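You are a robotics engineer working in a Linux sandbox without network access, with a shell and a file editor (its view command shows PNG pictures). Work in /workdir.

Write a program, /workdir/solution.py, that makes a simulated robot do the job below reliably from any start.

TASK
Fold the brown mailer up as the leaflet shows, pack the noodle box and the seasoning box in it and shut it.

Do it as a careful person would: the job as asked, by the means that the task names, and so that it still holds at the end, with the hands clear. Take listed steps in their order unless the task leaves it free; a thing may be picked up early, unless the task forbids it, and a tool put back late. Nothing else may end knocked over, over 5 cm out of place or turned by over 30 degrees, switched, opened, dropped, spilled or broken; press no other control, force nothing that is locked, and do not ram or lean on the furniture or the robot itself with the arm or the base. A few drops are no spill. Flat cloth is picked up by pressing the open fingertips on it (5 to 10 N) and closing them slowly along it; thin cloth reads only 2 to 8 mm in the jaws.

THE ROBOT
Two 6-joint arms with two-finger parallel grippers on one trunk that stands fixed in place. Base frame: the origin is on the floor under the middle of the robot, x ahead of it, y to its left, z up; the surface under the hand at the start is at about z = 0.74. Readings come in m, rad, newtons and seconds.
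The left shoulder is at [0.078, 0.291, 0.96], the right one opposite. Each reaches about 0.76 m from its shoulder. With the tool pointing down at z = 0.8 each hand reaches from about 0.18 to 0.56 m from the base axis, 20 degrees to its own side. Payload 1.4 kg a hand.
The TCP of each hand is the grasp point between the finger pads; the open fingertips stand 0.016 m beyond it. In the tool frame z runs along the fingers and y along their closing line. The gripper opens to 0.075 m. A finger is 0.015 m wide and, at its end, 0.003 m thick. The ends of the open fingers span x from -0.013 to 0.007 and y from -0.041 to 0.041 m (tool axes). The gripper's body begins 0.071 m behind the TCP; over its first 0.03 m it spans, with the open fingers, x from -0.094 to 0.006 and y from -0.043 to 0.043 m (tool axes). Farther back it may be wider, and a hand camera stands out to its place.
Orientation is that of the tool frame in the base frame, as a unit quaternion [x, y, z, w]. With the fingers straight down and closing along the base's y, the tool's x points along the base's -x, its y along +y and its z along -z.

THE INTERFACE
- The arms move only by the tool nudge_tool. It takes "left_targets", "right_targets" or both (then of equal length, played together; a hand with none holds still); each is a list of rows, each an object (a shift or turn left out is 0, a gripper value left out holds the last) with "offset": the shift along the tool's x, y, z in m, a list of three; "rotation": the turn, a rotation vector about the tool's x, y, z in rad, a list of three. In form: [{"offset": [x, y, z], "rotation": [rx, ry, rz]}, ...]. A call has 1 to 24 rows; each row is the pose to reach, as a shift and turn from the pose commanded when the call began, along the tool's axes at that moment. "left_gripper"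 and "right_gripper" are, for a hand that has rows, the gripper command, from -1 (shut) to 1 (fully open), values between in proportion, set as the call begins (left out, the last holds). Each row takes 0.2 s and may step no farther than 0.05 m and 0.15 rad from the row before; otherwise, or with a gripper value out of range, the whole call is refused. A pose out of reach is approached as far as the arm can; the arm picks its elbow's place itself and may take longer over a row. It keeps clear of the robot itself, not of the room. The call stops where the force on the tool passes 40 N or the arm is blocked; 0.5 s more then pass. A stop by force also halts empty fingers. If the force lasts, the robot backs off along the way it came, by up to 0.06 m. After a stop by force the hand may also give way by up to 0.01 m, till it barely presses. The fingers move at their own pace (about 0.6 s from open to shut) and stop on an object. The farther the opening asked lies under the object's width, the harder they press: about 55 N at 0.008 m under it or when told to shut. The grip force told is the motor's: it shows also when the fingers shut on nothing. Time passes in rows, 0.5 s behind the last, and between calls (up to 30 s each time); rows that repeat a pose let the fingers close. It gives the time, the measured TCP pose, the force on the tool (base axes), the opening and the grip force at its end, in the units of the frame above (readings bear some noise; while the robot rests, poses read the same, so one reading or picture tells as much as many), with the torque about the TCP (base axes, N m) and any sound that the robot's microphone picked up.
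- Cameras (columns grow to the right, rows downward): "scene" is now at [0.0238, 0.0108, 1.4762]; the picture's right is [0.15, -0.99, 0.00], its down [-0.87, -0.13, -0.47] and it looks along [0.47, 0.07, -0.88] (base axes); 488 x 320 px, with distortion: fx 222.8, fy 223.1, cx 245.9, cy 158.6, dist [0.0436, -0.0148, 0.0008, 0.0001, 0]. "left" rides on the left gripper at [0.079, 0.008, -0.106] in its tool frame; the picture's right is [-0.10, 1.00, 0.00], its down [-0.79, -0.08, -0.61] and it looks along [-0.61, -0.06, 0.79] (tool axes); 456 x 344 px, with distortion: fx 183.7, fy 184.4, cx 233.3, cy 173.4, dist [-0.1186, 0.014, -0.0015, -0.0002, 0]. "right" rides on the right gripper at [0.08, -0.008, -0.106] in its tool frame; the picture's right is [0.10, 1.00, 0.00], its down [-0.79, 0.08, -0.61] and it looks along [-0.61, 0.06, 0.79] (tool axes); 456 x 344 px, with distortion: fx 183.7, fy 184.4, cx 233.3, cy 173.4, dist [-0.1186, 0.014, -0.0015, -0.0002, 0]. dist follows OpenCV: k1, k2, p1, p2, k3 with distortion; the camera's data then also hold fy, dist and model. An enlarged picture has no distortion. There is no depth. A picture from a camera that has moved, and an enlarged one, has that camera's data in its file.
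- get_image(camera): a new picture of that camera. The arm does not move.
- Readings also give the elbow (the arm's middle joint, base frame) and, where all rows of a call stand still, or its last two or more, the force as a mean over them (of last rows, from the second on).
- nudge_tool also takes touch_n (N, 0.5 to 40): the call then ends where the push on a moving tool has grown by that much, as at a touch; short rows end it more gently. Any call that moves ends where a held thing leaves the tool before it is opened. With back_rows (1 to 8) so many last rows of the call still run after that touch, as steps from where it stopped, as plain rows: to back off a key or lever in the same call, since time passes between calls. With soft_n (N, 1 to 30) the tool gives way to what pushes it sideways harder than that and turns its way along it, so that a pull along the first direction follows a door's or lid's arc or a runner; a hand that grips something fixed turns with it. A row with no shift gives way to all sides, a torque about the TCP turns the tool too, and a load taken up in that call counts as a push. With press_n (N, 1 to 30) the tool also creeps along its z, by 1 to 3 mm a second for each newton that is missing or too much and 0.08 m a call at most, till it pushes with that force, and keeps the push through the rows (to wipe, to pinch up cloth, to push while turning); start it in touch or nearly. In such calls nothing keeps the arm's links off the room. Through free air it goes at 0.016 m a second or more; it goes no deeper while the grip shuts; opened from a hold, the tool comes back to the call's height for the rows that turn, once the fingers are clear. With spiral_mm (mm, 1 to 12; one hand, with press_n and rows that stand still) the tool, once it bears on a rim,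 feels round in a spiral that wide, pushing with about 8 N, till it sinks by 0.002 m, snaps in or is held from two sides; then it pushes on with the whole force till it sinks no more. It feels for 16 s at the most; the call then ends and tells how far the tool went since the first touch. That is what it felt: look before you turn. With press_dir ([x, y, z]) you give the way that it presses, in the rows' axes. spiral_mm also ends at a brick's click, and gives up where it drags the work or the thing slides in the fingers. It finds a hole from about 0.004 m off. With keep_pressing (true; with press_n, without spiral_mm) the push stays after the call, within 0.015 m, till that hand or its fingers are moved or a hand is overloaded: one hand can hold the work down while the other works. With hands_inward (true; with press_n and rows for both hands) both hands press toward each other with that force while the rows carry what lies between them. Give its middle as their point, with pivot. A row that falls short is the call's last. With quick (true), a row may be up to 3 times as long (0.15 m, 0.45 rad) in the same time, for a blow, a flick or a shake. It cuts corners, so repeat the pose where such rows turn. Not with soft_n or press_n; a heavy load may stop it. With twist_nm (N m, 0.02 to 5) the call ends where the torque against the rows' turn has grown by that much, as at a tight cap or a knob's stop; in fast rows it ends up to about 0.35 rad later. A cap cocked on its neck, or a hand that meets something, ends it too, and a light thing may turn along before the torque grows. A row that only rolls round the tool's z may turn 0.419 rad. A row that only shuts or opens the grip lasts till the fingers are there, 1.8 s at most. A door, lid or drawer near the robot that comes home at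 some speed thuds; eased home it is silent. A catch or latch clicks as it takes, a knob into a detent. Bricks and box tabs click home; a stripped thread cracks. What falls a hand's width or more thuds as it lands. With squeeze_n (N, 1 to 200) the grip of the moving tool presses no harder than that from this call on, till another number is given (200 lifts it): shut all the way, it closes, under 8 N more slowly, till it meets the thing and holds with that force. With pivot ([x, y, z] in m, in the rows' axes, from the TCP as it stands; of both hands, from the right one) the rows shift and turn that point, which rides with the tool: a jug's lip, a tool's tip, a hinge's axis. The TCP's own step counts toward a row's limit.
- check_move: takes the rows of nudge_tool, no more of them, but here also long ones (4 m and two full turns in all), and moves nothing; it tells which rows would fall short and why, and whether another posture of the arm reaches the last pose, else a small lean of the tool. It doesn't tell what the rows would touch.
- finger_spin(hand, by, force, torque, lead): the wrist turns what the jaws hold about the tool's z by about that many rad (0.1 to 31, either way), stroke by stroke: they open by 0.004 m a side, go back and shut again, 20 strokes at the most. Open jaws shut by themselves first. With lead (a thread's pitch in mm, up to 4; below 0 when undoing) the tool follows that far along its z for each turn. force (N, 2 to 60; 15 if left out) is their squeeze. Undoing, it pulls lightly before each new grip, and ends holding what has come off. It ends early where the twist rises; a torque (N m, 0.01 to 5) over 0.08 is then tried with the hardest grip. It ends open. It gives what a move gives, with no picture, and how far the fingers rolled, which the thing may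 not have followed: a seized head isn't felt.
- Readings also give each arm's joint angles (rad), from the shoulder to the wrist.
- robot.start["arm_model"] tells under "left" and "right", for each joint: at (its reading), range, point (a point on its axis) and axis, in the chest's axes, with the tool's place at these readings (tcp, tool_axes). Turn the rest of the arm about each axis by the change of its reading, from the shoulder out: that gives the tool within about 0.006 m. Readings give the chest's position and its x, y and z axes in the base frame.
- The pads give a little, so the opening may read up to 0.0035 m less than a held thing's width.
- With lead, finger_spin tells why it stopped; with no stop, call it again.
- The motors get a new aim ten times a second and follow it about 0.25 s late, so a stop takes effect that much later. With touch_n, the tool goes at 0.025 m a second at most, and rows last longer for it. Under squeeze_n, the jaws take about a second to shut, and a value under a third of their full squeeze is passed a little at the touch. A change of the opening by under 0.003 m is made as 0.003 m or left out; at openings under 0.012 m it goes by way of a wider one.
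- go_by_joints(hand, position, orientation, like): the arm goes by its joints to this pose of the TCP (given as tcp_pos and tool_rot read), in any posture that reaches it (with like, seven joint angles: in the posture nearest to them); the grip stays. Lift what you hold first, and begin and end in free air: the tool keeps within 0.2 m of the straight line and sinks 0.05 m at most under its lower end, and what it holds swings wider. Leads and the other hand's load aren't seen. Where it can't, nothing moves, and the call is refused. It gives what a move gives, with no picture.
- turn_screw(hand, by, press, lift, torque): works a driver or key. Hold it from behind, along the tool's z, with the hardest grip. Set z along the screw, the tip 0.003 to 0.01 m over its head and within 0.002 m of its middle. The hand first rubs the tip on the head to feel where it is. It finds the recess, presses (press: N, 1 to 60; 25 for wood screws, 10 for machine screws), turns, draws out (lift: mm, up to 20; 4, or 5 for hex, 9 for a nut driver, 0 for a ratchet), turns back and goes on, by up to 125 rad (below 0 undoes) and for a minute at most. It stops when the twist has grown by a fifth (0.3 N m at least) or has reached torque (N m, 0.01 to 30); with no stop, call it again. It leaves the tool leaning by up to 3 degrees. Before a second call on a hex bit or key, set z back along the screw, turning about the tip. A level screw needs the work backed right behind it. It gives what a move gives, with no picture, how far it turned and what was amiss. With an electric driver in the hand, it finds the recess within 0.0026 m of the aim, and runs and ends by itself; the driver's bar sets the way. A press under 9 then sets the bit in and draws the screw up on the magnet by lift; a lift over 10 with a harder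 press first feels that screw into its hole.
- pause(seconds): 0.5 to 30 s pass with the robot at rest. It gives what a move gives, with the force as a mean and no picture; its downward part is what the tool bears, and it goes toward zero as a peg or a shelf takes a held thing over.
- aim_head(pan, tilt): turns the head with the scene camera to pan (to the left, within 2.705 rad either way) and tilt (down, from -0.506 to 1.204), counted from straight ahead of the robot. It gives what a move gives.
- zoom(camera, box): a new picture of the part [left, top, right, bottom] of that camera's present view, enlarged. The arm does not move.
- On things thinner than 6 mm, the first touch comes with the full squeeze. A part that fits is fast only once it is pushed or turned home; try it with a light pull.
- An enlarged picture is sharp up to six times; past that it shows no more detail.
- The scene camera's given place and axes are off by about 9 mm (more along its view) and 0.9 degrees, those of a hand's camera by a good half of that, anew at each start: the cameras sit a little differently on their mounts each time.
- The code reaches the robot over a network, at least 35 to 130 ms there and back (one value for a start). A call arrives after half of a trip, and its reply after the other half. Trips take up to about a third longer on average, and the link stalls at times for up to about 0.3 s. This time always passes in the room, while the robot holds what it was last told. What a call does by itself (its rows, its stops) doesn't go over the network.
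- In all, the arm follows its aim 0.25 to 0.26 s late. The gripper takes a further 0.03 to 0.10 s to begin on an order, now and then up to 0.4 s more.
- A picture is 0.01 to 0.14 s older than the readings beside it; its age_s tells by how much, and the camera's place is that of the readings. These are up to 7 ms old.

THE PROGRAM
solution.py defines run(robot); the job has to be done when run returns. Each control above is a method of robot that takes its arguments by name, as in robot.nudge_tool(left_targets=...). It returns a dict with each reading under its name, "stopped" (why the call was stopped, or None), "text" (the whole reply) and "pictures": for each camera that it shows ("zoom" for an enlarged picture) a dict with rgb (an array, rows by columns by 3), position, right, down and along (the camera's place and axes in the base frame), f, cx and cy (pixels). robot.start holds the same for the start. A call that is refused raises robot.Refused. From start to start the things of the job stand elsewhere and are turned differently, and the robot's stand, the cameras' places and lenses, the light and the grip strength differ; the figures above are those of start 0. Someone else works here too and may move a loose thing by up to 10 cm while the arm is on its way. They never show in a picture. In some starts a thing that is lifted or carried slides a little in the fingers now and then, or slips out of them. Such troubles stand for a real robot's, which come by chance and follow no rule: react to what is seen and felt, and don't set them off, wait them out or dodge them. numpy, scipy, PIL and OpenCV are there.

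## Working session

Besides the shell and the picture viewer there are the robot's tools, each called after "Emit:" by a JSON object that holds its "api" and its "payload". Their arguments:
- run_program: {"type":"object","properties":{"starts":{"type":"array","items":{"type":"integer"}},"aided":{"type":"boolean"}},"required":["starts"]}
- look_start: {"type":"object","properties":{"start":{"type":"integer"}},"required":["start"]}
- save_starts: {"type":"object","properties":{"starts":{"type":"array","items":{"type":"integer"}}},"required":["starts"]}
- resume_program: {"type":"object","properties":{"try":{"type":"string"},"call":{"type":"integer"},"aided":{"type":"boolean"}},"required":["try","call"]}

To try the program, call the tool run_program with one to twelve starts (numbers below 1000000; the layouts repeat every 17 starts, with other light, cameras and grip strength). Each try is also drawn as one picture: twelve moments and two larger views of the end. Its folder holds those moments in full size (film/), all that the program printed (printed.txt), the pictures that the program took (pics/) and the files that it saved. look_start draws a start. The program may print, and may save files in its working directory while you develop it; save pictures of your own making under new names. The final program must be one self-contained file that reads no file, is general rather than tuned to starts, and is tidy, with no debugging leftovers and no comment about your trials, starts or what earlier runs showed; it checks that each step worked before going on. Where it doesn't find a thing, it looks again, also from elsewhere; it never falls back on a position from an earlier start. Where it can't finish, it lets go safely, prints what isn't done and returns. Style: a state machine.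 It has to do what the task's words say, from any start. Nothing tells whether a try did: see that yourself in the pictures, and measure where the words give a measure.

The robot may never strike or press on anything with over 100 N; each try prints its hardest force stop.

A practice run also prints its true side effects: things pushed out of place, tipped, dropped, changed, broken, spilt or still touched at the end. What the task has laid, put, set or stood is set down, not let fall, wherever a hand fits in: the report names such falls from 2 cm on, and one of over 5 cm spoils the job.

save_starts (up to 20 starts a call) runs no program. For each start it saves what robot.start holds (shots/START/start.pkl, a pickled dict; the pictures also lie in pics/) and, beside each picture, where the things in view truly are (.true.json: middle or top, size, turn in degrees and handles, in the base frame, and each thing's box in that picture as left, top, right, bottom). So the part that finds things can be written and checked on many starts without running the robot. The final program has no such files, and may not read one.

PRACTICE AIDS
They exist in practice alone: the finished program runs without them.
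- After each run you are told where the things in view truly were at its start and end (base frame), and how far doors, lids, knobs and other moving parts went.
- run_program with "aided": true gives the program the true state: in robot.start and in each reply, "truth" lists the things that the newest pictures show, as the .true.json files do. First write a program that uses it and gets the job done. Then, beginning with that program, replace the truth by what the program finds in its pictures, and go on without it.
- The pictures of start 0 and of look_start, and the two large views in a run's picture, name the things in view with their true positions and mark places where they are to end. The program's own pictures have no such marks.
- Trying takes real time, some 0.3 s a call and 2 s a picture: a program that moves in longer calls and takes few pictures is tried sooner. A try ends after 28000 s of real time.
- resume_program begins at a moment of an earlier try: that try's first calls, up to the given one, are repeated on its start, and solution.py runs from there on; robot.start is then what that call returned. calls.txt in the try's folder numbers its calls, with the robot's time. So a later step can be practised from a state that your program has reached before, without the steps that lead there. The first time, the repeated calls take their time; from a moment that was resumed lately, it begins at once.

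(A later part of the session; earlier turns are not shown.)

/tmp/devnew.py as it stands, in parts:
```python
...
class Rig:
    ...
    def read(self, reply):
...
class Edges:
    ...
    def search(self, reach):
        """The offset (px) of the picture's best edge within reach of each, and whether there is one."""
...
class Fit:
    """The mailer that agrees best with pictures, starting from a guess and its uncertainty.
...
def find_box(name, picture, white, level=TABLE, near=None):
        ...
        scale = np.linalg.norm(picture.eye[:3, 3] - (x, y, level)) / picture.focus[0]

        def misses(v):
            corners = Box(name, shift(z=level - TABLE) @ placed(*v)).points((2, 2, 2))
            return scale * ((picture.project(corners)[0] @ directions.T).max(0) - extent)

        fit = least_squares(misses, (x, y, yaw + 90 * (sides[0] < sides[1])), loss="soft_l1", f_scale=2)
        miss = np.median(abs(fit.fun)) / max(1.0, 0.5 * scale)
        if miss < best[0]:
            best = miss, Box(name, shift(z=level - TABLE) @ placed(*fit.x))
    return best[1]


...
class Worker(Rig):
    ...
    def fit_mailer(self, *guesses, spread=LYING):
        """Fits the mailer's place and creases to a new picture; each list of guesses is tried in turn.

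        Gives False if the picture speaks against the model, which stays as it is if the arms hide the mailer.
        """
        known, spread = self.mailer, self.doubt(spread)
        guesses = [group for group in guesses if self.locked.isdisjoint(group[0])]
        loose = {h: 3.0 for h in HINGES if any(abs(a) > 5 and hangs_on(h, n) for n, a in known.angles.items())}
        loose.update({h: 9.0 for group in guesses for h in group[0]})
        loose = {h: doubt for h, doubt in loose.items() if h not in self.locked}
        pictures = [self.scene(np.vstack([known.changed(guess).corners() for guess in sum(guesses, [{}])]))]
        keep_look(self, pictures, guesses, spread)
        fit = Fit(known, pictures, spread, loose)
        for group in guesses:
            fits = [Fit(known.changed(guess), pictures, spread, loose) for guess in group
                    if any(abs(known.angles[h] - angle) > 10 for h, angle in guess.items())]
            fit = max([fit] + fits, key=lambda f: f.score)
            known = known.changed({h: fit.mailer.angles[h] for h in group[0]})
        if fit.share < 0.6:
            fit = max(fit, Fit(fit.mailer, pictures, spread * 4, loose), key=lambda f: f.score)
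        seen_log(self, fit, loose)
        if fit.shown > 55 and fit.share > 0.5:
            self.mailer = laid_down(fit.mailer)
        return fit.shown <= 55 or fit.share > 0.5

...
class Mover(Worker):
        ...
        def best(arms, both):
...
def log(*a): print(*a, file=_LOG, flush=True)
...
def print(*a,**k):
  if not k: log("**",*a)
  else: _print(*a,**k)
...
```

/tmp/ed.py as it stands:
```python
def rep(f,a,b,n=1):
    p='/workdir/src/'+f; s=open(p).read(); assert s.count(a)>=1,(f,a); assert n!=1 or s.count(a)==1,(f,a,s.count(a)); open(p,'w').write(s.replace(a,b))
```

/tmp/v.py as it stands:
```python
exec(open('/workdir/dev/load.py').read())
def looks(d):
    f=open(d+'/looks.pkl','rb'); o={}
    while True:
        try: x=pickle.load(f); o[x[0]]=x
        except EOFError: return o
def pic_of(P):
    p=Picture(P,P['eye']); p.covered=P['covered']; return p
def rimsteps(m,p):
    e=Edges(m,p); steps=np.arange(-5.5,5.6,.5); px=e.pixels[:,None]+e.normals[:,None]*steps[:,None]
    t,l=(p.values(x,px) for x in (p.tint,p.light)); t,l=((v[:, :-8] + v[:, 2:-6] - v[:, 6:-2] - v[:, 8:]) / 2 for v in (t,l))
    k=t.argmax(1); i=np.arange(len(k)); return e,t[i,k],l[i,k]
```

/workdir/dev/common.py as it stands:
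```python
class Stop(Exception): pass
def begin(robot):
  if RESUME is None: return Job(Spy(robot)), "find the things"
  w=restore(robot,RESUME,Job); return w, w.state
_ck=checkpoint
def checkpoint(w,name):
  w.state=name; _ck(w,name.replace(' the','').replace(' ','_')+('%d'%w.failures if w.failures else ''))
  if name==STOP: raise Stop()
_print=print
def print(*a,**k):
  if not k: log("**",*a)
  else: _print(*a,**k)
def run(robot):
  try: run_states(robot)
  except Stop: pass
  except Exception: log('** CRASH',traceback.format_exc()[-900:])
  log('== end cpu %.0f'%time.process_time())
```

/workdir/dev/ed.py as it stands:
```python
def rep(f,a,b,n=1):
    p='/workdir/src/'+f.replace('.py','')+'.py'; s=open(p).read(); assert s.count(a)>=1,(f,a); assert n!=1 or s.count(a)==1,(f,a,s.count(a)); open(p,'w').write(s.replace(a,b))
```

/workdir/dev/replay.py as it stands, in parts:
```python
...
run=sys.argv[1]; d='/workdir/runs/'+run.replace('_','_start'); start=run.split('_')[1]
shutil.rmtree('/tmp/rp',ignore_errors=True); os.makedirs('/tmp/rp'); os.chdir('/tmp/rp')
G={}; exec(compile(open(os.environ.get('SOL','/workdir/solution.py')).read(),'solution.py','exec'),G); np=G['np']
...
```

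Emit:
{"api": "save_starts", "payload": {"starts": [242,247,244,251,253,238,240,254,260,262,266,269,259,267,258,265,263,257]}}

```text
shots/242: start.pkl, pics/000_scene.true.json, pics/000_right.true.json, pics/000_left.true.json
shots/247: start.pkl, pics/000_scene.true.json, pics/000_right.true.json, pics/000_left.true.json
shots/244: start.pkl, pics/000_scene.true.json, pics/000_right.true.json, pics/000_left.true.json
shots/251: start.pkl, pics/000_scene.true.json, pics/000_right.true.json, pics/000_left.true.json
shots/253: start.pkl, pics/000_scene.true.json, pics/000_right.true.json, pics/000_left.true.json
shots/238: start.pkl, pics/000_scene.true.json, pics/000_right.true.json, pics/000_left.true.json
shots/240: start.pkl, pics/000_scene.true.json, pics/000_right.true.json, pics/000_left.true.json
shots/254: start.pkl, pics/000_scene.true.json, pics/000_right.true.json, pics/000_left.true.json
shots/260: start.pkl, pics/000_scene.true.json, pics/000_right.true.json, pics/000_left.true.json
shots/262: start.pkl, pics/000_scene.true.json, pics/000_right.true.json, pics/000_left.true.json
shots/266: start.pkl, pics/000_scene.true.json, pics/000_right.true.json, pics/000_left.true.json
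shots/269: start.pkl, pics/000_scene.true.json, pics/000_right.true.json, pics/000_left.true.json
shots/259: start.pkl, pics/000_scene.true.json, pics/000_right.true.json, pics/000_left.true.json
shots/267: start.pkl, pics/000_scene.true.json, pics/000_right.true.json, pics/000_left.true.json
shots/258: start.pkl, pics/000_scene.true.json, pics/000_right.true.json, pics/000_left.true.json
shots/265: start.pkl, pics/000_scene.true.json, pics/000_right.true.json, pics/000_left.true.json
shots/263: start.pkl, pics/000_scene.true.json, pics/000_right.true.json, pics/000_left.true.json
shots/257: start.pkl, pics/000_scene.true.json, pics/000_right.true.json, pics/000_left.true.json
```

```bash
cd /workdir; python3 - <<'E'
exec(open('/workdir/dev/ed.py').read())
rep('h_work', "if fit.share < 0.6:\n            fit = max(fit, Fit(fit.mailer", "if fit.share < 0.7:\n            fit = max(fit, Fit(fit.mailer")
rep('g_survey', "        if miss < best[0]:\n", "        log(\"   box miss %.1f\" % miss, name, len(parts))\n        if miss < best[0]:\n")
s=open('dev/replay.py').read()
s=s.replace("shutil.rmtree('/tmp/rp',ignore_errors=True); os.makedirs('/tmp/rp'); os.chdir('/tmp/rp')","RP=os.environ.get('RP','/tmp/rp'); shutil.rmtree(RP,ignore_errors=True); os.makedirs(RP); os.chdir(RP)")
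open('dev/replay.py','w').write(s)
E
python3 dev/build.py dev 4; cp solution.py /tmp/devnew.py; cp dev/final_076.py solution.py; cp /tmp/v.py dev/v.py
```

```text
(no output)
```

```bash
cd /workdir; export OMP_NUM_THREADS=1 OPENBLAS_NUM_THREADS=1; mkdir -p /tmp/all; ls -d runs/07[36]_start* | sed 's#runs/##; s/_start/_/' | xargs -P 2 -I{} sh -c 'RP=/tmp/all/{} SOL=/tmp/devnew.py timeout 400 python3 dev/replay.py {} > /tmp/all/{}.txt 2>&1; rm -f /tmp/all/{}/looks.pkl'; echo done
```

```text
done
```

```bash
cd /tmp/all; python3 - <<'E'
import glob,re,numpy as np
for f in sorted(glob.glob('*.txt')):
    t=open(f).read(); L=t.split('\n'); st=''; sh=[]; 
    for l in L:
        if l.startswith('== checkpoint'): st=l.split()[2]
        m=re.match(r'\s+look#(\d+) (\S+) n(\d+)',l)
        if m and int(m[3])/max(float(m[2]),.01)>55: sh.append((float(m[2]),st[:16]))
    ms=[float(x) for x in re.findall(r'box miss (\S+)',t)]
    hb=re.findall(r'box by hand (.*)',t); hb=[('None' if 'None' in h else '%.0f'%np.linalg.norm([float(x) for x in re.search(r'\[(.*)\]',h)[1].split()])) for h in hb]
    print(f[:-4],st[:14],'min %.2f %s'%min(sh),'miss',sorted(ms)[-3:],'hand',','.join(hb),'DIV' if 'DIVERGED' in t else '', 'done' if 'packed and shut' in t else '', 'CRASH' if 'CRASH' in t else '')
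E
```

```text
073_238 shut_lid min 0.68 shut_lid miss [0.8, 1.2, 1.2] hand 4,0,2,1  done 
073_240 shut_lid min 0.72 shut_lid miss [1.2, 1.5, 1.5] hand 2,2,2,53,1  done 
073_241 shut_lid min 0.80 pack_noodle_box miss [1.5, 1.8, 23.4] hand 63,1,2,2,2  done 
073_242 shut_lid min 0.71 shut_lid miss [1.2, 10.1, 10.2] hand 5,2,4  done 
073_244 shut_lid min 0.74 shut_lid miss [1.7, 2.6, 2.8] hand 1,4,1,1  done 
073_246 shut_lid min 0.74 fold_right_side1 miss [8.0, 8.3, 21.6] hand 1,5,3,4  done 
073_247 shut_lid min 0.75 shut_lid miss [1.0, 1.0, 1.0] hand 1,3,1,3  done 
073_248 shut_lid min 0.72 shut_lid miss [1.6, 2.7, 3.3] hand 2,0,3,1  done 
073_250 slide_blank1 min 0.53 slide_blank miss [0.9, 1.7, 2.0] hand 3 DIV  
073_251 shut_lid min 0.73 shut_lid miss [1.0, 1.1, 1.3] hand 1,3,3,3  done 
073_253 shut_lid min 0.73 shut_lid miss [1.3, 1.4, 45.6] hand 3,3,3,2  done 
073_254 shut_lid min 0.75 shut_lid miss [1.0, 1.4, 1.6] hand 1,4,54,4,4  done Traceback (most recent call last):
  File "<stdin>", line 10, in <module>
ValueError: min() iterable argument is empty
```

```bash
cd /tmp/all; python3 - <<'E'
import glob,re,numpy as np
for f in sorted(glob.glob('076*.txt'))[1:]:
    t=open(f).read(); L=t.split('\n'); st=''; sh=[]; 
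    for l in L:
        if l.startswith('== checkpoint'): st=l.split()[2]
        m=re.match(r'\s+look#(\d+) (\S+) n(\d+)',l)
        if m and int(m[3])/max(float(m[2]),.01)>55: sh.append((float(m[2]),st[:16]))
    ms=[float(x) for x in re.findall(r'box miss (\S+)',t)]
    hb=re.findall(r'box by hand (.*)',t); hb=[('None' if 'None' in h else '%.0f'%np.linalg.norm([float(x) for x in re.search(r'\[(.*)\]',h)[1].split()])) for h in hb]
    print(f[:-4],st[:14],'min %.2f %s'%min(sh),'miss',sorted(ms)[-3:],'hand',','.join(hb),'DIV' if 'DIVERGED' in t else '', 'done' if 'packed and shut' in t else '', 'CRASH' if 'CRASH' in t else '')
E
head -c 700 076_256.txt; echo; sed 's#/0##g' 076_264.txt | grep -E "look#(269|273|295|318)" ; echo; grep -B1 -A1 -E "box miss ([3-9]|[0-9][0-9])" 073_242.txt 073_248.txt 073_246.txt | cut -c1-110 | head -40; echo; sed 's#/0##g' 073_238.txt | grep -A14 "checkpoint shut_lid" | sed -E 's/ [LR](fe|be|o|t|i)=90//g'
```

```text
076_257 shut_lid min 0.81 shut_lid miss [1.1, 1.3, 1.4] hand 82,3,0,6,1  done 
076_258 shut_lid min 0.80 shut_lid miss [2.3, 22.6, 34.4] hand 2,66,2,1,2  done 
076_259 shut_lid min 0.72 shut_lid miss [7.3, 8.9, 9.5] hand 5,3,4  done 
076_260 shut_lid min 0.82 shut_lid miss [1.3, 1.9, 2.0] hand 1,0,6  done 
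076_262 shut_lid min 0.73 shut_lid miss [1.2, 1.4, 2.1] hand 4,3,2,5  done 
076_263 shut_lid min 0.80 shut_lid miss [1.4, 1.4, 7.6] hand 2,5,1,3  done 
076_264 fold_right_ear min 0.55 fold_right_ears miss [1.2, 1.5, 1.9] hand 5,2 DIV  
076_265 shut_lid min 0.74 shut_lid miss [1.1, 1.2, 36.0] hand 60,0,3,1  done 
076_266 shut_lid min 0.83 pack_noodle_box miss [1.0, 1.0, 1.3] hand 3,1,2  done 
076_267 pack_noodle_bo min 0.65 fold_right_side1 miss [1.5, 2.0, 2.1] hand 3 DIV  
076_269 shut_lid min 0.82 fold_right_wing miss [1.3, 1.3, 1.6] hand 2,2,3  done 
== checkpoint find_things call 0 t 0 
search [(0.94, array([ 495., -118.,  765.]), -155), (0.19, array([ 512., -205.,  742.]), -43), (0.18, array([ 617., -212.,  744.]), 69), (0.95, array([ 491., -117.,  769.]), -155)]
DIVERGED /workdir/runs/076_start256/pics/012_scene.png zoom
== end cpu 1


   look#269 0.97 n276  F=87 B=85 T=23 Rfe=-14 Rbe=-14 Lfe=-13 Lbe=-15
   look#273 0.94 n247  F=88 B=85 T=23 Rfe=-13 Rbe=-16 Lfe=-13 Lbe=-15
   look#295 0.89 n218  F=88 B=84 T=23 Rfe=-13 Rbe=-14 Lfe=-13 Lbe=-15
   look#318 0.91 n220  F=88 B=84 T=23 Rfe=-13 Rbe=-14 Lfe=-13 Lbe=-15

073_242.txt-   box miss 1.0 seasoning box 3
073_242.txt:   box miss 10.1 seasoning box 2
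073_242.txt:   box miss 10.2 seasoning box 1
073_242.txt-   box miss 0.3 seasoning box 1
--
073_248.txt-search [(0.97, array([326.,  50., 727.]), -78), (0.14, array([445., 113., 737.]), 146), (0.97, arr
073_248.txt:   box miss 3.3 noodle box 1
073_248.txt-   box miss 2.7 noodle box 1
--
073_246.txt-   box miss 0.6 noodle box 1
073_246.txt:   box miss 5.8 seasoning box 1
073_246.txt:   box miss 8.0 seasoning box 1
073_246.txt:   box miss 6.1 seasoning box 1
073_246.txt:   box miss 8.3 seasoning box 1
073_246.txt:   box miss 21.6 seasoning box 1
073_246.txt:   box miss 3.6 seasoning box 1
073_246.txt:   box miss 6.7 seasoning box 1
073_246.txt-   box miss 2.2 seasoning box 1

== checkpoint shut_lid call 583 t 0 
   look#585 0.95 n228  F=90 B=90 Lid=1 T=21 Rw=93 Lw=92
   look#586 0.72 n195  F=90 B=90 T=21 Rw=93 Lw=93
   look#598 0.98 n277  F=90 B=90 Lid=3 T=63 Rw=93 Lw=93
   look#601 0.71 n187  F=90 B=90 Lid=3 T=63 Rw=92 Lw=93
   look#605 0.68 n179  F=90 B=90 Lid=3 T=63 Rw=92 Lw=92
   look#647 0.91 n237  F=90 B=90 Lid=86 T=87 Rw=92 Lw=92
** The mailer is folded, packed and shut.
== end cpu 41
```

```bash
cd /workdir; ls; ls dev; wc -l src/* solution.py
```

```text
__pycache__
dev
log.txt
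pics
runs
shots
solution.py
src
start0
blank_raw.png
build.py
cal.py
common.py
detail.py
dry.py
e1.py
e2.py
e3.py
e4.py
ed.py
ex.py
exp.sh
final_066.py
final_073.py
final_076.py
fit0.py
fit1.py
hooks.py
kin.py
l.sh
last.sh
lg.sh
lib0.py
lk.py
load.py
mc_slide.py
mk.sh
mock.py
mont.py
names.py
ov.sh
plan.py
replay.py
smoke.py
src_055
src_057
src_059
src_062
src_063
src_066
src_073
src_076
st.sh
thr.py
thr2.py
v.py
x1.py
x2.py
x3.py
x4.py
x5.py
x6.py
x7.py
x8.py
xb.sh
   118 src/a_geom.py
   260 src/b_arm.py
   133 src/c_model.py
   154 src/d_body.py
   160 src/e_vision.py
    61 src/f_calib.py
   123 src/g_survey.py
   250 src/h_work.py
   204 src/i_place.py
   153 src/j_fold.py
   342 src/k_steps.py
   250 src/l_shut.py
    89 src/m_job.py
  2244 solution.py
  4541 total
```

```bash
cd /workdir; tail -30 /tmp/all/076_267.txt; cat dev/build.py
```

```text
== checkpoint fold_right_side call 357 t 0 
   look#363 0.99 n315  F=86/0 B=90/0 T=23/0 Rfe=96/0 Rbe=93/0 Lfe=97/0 Lbe=91/0
   look#365 0.85 n219  F=86/0 B=90/0 T=23/0 Rfe=97/0 Rbe=94/0 Lfe=97/0 Lbe=91/0
   look#369 0.93 n216  F=90/0 B=88/0 T=23/0 Rfe=97/0 Rbe=94/0 Lfe=97/0 Lbe=91/0
   look#375 1.00 n231  F=86/0 B=87/0 T=23/0 Rfe=96/0 Rbe=93/0 Ro=0/0 Rt=-0/0 Ri=1/0 Lfe=97/0 Lbe=91/0
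** Trouble in 'fold the right side': the side wall does not come up
   look#377 1.00 n255  F=86/0 B=87/0 T=23/0 Rfe=97/0 Rbe=94/0 Ro=-0/0 Rt=-1/0 Ri=2/0 Lfe=97/0 Lbe=91/0
   look#381 0.82 n262  F=89/0 B=85/0 T=23/0 Rfe=97/0 Rbe=95/0 Ro=-1/0 Rt=-0/0 Ri=2/0 Lfe=97/0 Lbe=91/0
== checkpoint fold_right_side1 call 381 t 0 
   look#395 0.65 n207  F=89/0 B=85/0 T=23/0 Rfe=97/0 Rbe=94/0 Lfe=97/0 Lbe=91/0
   look#424 0.73 n185  F=89/0 B=88/0 T=23/0 Rfe=96/0 Rbe=93/0 Lfe=97/0 Lbe=91/0
   look#437 0.73 n171  F=89/0 B=89/0 T=23/0 Rfe=94/0 Rbe=91/0 Lfe=97/0 Lbe=91/0
   look#438 0.99 n228  F=90/0 B=89/0 T=23/0 Rfe=93/0 Rbe=91/0 Ro=89/0 Rt=88/0 Ri=90/0 Lfe=97/0 Lbe=91/0
   look#440 0.77 n241  F=90/0 B=89/0 T=23/0 Rfe=93/0 Rbe=91/0 Ro=89/0 Rt=85/0 Ri=90/0 Lfe=97/0 Lbe=92/0
== checkpoint fold_left_side call 440 t 0 
   look#444 0.80 n249  F=90/0 B=90/0 T=23/0 Rfe=90/0 Rbe=90/0 Ro=90/0 Rt=90/0 Ri=90/0 Lfe=96/0 Lbe=91/0
   look#450 0.98 n240  F=90/0 B=90/0 T=24/0 Rfe=90/0 Rbe=90/0 Ro=90/0 Rt=90/0 Ri=90/0 Lfe=96/0 Lbe=90/0
   look#452 0.99 n220  F=90/0 B=90/0 T=24/0 Rfe=90/0 Rbe=90/0 Ro=90/0 Rt=90/0 Ri=90/0 Lfe=97/0 Lbe=91/0
   look#456 0.99 n220  F=90/0 B=90/0 T=24/0 Rfe=90/0 Rbe=90/0 Ro=90/0 Rt=90/0 Ri=90/0 Lfe=97/0 Lbe=91/0 Lo=1/0 Lt=-0/0 Li=1/0
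** Trouble in 'fold the left side': the side wall does not come up
   look#470 0.92 n221  F=90/0 B=90/0 T=23/0 Rfe=90/0 Rbe=90/0 Ro=90/0 Rt=90/0 Ri=90/0 Lfe=96/0 Lbe=90/0 Lo=48/0 Lt=2/0 Li=2/0
   look#499 0.75 n229  F=90/0 B=90/0 T=23/0 Rfe=90/0 Rbe=90/0 Ro=90/0 Rt=90/0 Ri=90/0 Lfe=95/0 Lbe=90/0 Lo=89/0 Lt=88/0 Li=90/0
== checkpoint fold_left_side1 call 499 t 0 
   look#512 0.96 n296  F=90/0 B=90/0 T=23/0 Rfe=90/0 Rbe=90/0 Ro=90/0 Rt=90/0 Ri=90/0 Lfe=94/0 Lbe=90/0 Lo=89/0 Lt=87/0 Li=90/0
   look#513 0.98 n233  F=90/0 B=90/0 T=23/0 Rfe=90/0 Rbe=90/0 Ro=90/0 Rt=90/0 Ri=90/0 Lfe=93/0 Lbe=90/0 Lo=89/0 Lt=87/0 Li=90/0
   look#514 0.00 n0  F=90/0 B=90/0 T=23/0 Rfe=90/0 Rbe=90/0 Ro=90/0 Rt=90/0 Ri=90/0 Lfe=93/0 Lbe=90/0 Lo=89/0 Lt=87/0 Li=90/0
== checkpoint pack_noodle_box call 514 t 0 
DIVERGED /workdir/runs/076_start267/pics/570_left.png zoom
== end cpu 37

# build.py final | dev [max failures] [stop state] [checkpoint.pkl ...]
import sys,glob,base64,zlib,pickle,re
s=''.join(open(f).read() for f in sorted(glob.glob('/workdir/src/*.py')))
if sys.argv[1]=='final':
    s=re.sub(r'(?m)^ *(say|log|seen_log|keep_look|checkpoint)\(.*\n','',s)
    s=re.sub(r'\n{4,}','\n\n\n',s); s=re.sub(r'(?<!\n)\n\n(# -----)',r'\n\n\n\1',s)
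else:
    s+=open('/workdir/dev/hooks.py').read()
    a=sys.argv[2:]; cks=[x for x in a if x.endswith('.pkl')]; a=[x for x in a if x not in cks]
    if cks:
        b=open(cks[0],'rb').read(); s+='RESUME = %r\n'%base64.b64encode(zlib.compress(b)).decode(); print('resume at call',pickle.loads(b)[0])
    s+='MOST_FAILURES = %s\nSTOP = %r\n'%(a[0] if a else 2, a[1].replace('_',' ') if len(a)>1 else None)
    s=s.replace('    job, name = Job(robot), "find the things"\n','    job, name = begin(robot)\n').replace('def run(robot):','def run_states(robot):')
    s+=open('/workdir/dev/common.py').read()
compile(s,'solution.py','exec'); open('/workdir/solution.py','w').write(s)
```

```bash
cd /workdir; cat runs/076_start267/printed.txt; head -60 /tmp/all/076_267.txt | cut -c1-170; cat dev/replay.py
```

```text
Trouble in 'pack the noodle box': the noodle box is no longer where it was
The mailer is folded, packed and shut.
== checkpoint find_things call 0 t 0 
search [(0.96, array([487., 234., 729.]), -131), (0.96, array([488., 235., 728.]), -131), (0.17, array([562., 245., 745.]), 116), (0.14, array([484., 141., 741.]), -14)]
   box miss 2.1 noodle box 1
   box miss 1.5 noodle box 1
   box miss 2.0 seasoning box 1
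   box miss 1.4 seasoning box 1
== checkpoint calibrate_cameras call 13 t 0 
   look#14 0.98 n248  
calibrated 10 table 330.0 -535.0 745.0 850.0
== checkpoint make_room call 40 t 0 
   look#41 0.99 n251  
   box miss 1.2 noodle box 1
   box miss 1.0 seasoning box 1
drag [  0.   0. -20.]
drag [  0.   0. -20.]
drag [  0.   0. -20.]
drag [  0.   0. -20.]
lag [0. 0.] [  0.   0. -20.]
   box miss 1.0 seasoning box 1
   box miss 0.6 seasoning box 1
box by hand [ 2.8 -1.7] -0.14244195808288396
   box miss 1.1 seasoning box 1
== checkpoint slide_blank call 68 t 0 
   look#69 0.98 n250  
   look#72 0.98 n163  
drag [  0.   0. -20.]
drag [  0.   0. -20.]
drag [  0.   0. -20.]
drag [  0.   0. -20.]
lag [-0.  0.] [  0.   0. -20.]
   look#80 0.98 n203  
   look#82 0.98 n150  
   look#85 0.97 n106  
drag [  0.   0. -20.] [  0.   0. -20.]
drag [  0.   0. -20.] [  0.   0. -20.]
drag [  0.   0. -20.] [  0.   0. -20.]
drag [  0.   0. -20.] [  0.   0. -20.]
lag [-0. -0.] [0. 0.] [  0.   0. -20.] [  0.   0. -20.]
   look#98 0.99 n187  
   look#100 0.99 n148  
   look#102 0.98 n128  
drag [  0.   0. -20.] [  0.   0. -20.]
drag [  0.   0. -20.] [  0.   0. -20.]
drag [  0.   0. -20.] [  0.   0. -20.]
drag [  0.   0. -20.] [  0.   0. -20.]
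lag [-0.  0.] [-0. -0.] [  0.   0. -20.] [  0.   0. -20.]
   look#114 0.99 n170  
== checkpoint calibrate_arms call 114 t 0 
   look#115 0.98 n168  
calibrated 19 table 325.0 -535.0 745.0 850.0
== checkpoint lift_edges call 157 t 0 
   look#158 0.99 n170  
   look#162 0.99 n82  
   look#164 0.98 n63  
   look#175 0.99 n171  T=24/0
   look#176 0.99 n173  T=24/0
   look#177 0.99 n172  T=24/0
   look#180 0.99 n138  T=24/0
   look#182 0.98 n122  T=25/0
   look#191 0.99 n173  F=24/0 T=24/0
# replay.py RUN_START [stop state] : replays a try's pictures through the dev solution with ideal arms; log and checkpoints go to /tmp/rp
# (needs shots/START/start.pkl and a dev build of the same decisions)
import os,sys,pickle,glob,json,re,shutil,cv2
run=sys.argv[1]; d='/workdir/runs/'+run.replace('_','_start'); start=run.split('_')[1]
RP=os.environ.get('RP','/tmp/rp'); shutil.rmtree(RP,ignore_errors=True); os.makedirs(RP); os.chdir(RP)
G={}; exec(compile(open(os.environ.get('SOL','/workdir/solution.py')).read(),'solution.py','exec'),G); np=G['np']
files=[f for f in sorted(glob.glob(d+'/pics/*.png')) if not os.path.basename(f).startswith('000')]
calls=[l.split() for l in open(d+'/calls.txt')]; pcalls=[int(c[0]) for c in calls if c[-1] in('zoom','get_image')]
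assert len(files)==len(pcalls),(len(files),len(pcalls))
def load(f):
    x=json.load(open(f[:-4]+'.json')); x={k:np.array(v) if isinstance(v,list) else v for k,v in x.items()}; x['rgb']=cv2.imread(f)[:,:,::-1].copy(); return x
kind=lambda f:f[:-4].split('_')[-1]
class End(G['Stop']): pass
W=[]
def nextpic(k):
    if not files: raise End()
    f=files.pop(0); W[0].robot.n=pcalls.pop(0)-1
    if kind(f)!=k: G['log']('DIVERGED',f,k); raise End()
    x=load(f); G['LAST']=f
    if k in('left','right'):
        a=getattr(W[0],k); a.joints=a.backward(G['reported_pose'](x)@G['inverse'](a.mount))[0]
    return {'text':'','pictures':{k:x}}
class R:
    Refused=KeyError; start=pickle.load(open(f'/workdir/shots/{start}/start.pkl','rb'))
    def get_image(s,camera): return nextpic(camera)
    def zoom(s,camera,box): return nextpic('zoom')
    def __getattr__(s,n): return lambda **k:{'text':''}
w=G['Job'](G['Spy'](R())); W.append(w)
def play(s,tracks,widths=None,**o):
    s.clicks+=1
    for a,r in tracks.items(): a.aimed=a.joints=r[-1]
    for a,x in (widths or {}).items(): a.width=max(x,3.0) if not (o.get('squeeze_n')==25 and x==0 and a.width>70) else 51.0
G['Rig'].play=play; G['Rig'].read=lambda s,r:None; G['Rig'].anchor=lambda s,a:setattr(a,'adrift',False); G['say']=lambda *a,**k:None
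G['Arm'].push=property(lambda s:np.array([0,0,-20.])); G['Arm'].pushing=lambda s,T,f:T
G['Arm'].pose=property(lambda s:s.true_pose(s.joints))
def view_pose(s,arm,turns,chance):
    k=G['VIEW_TURNS'].index(turns); own=[f for f in files[:k+1] if kind(f)==arm.name]
    if len(own)<=k: return None
    return arm.backward(G['reported_pose'](load(own[k]))@G['inverse'](arm.mount))[0]
G['Worker'].view_pose=view_pose
tr=G['Worker'].travel
def travel(s,arm,goal,width=None,rest=0,keep=18):
    arm.aimed=arm.joints=goal if goal.ndim==1 else arm.solve(goal)[0]
    if width is not None: arm.width=max(width,0.0)
G['Worker'].travel=travel
G['begin']=lambda r:(w,'find the things'); G['STOP']=sys.argv[2].replace('_',' ') if len(sys.argv)>2 else None
if os.environ.get('HOOK'): exec(open(os.environ['HOOK']).read())
G['run'](R()); print(open('log.txt').read())
```

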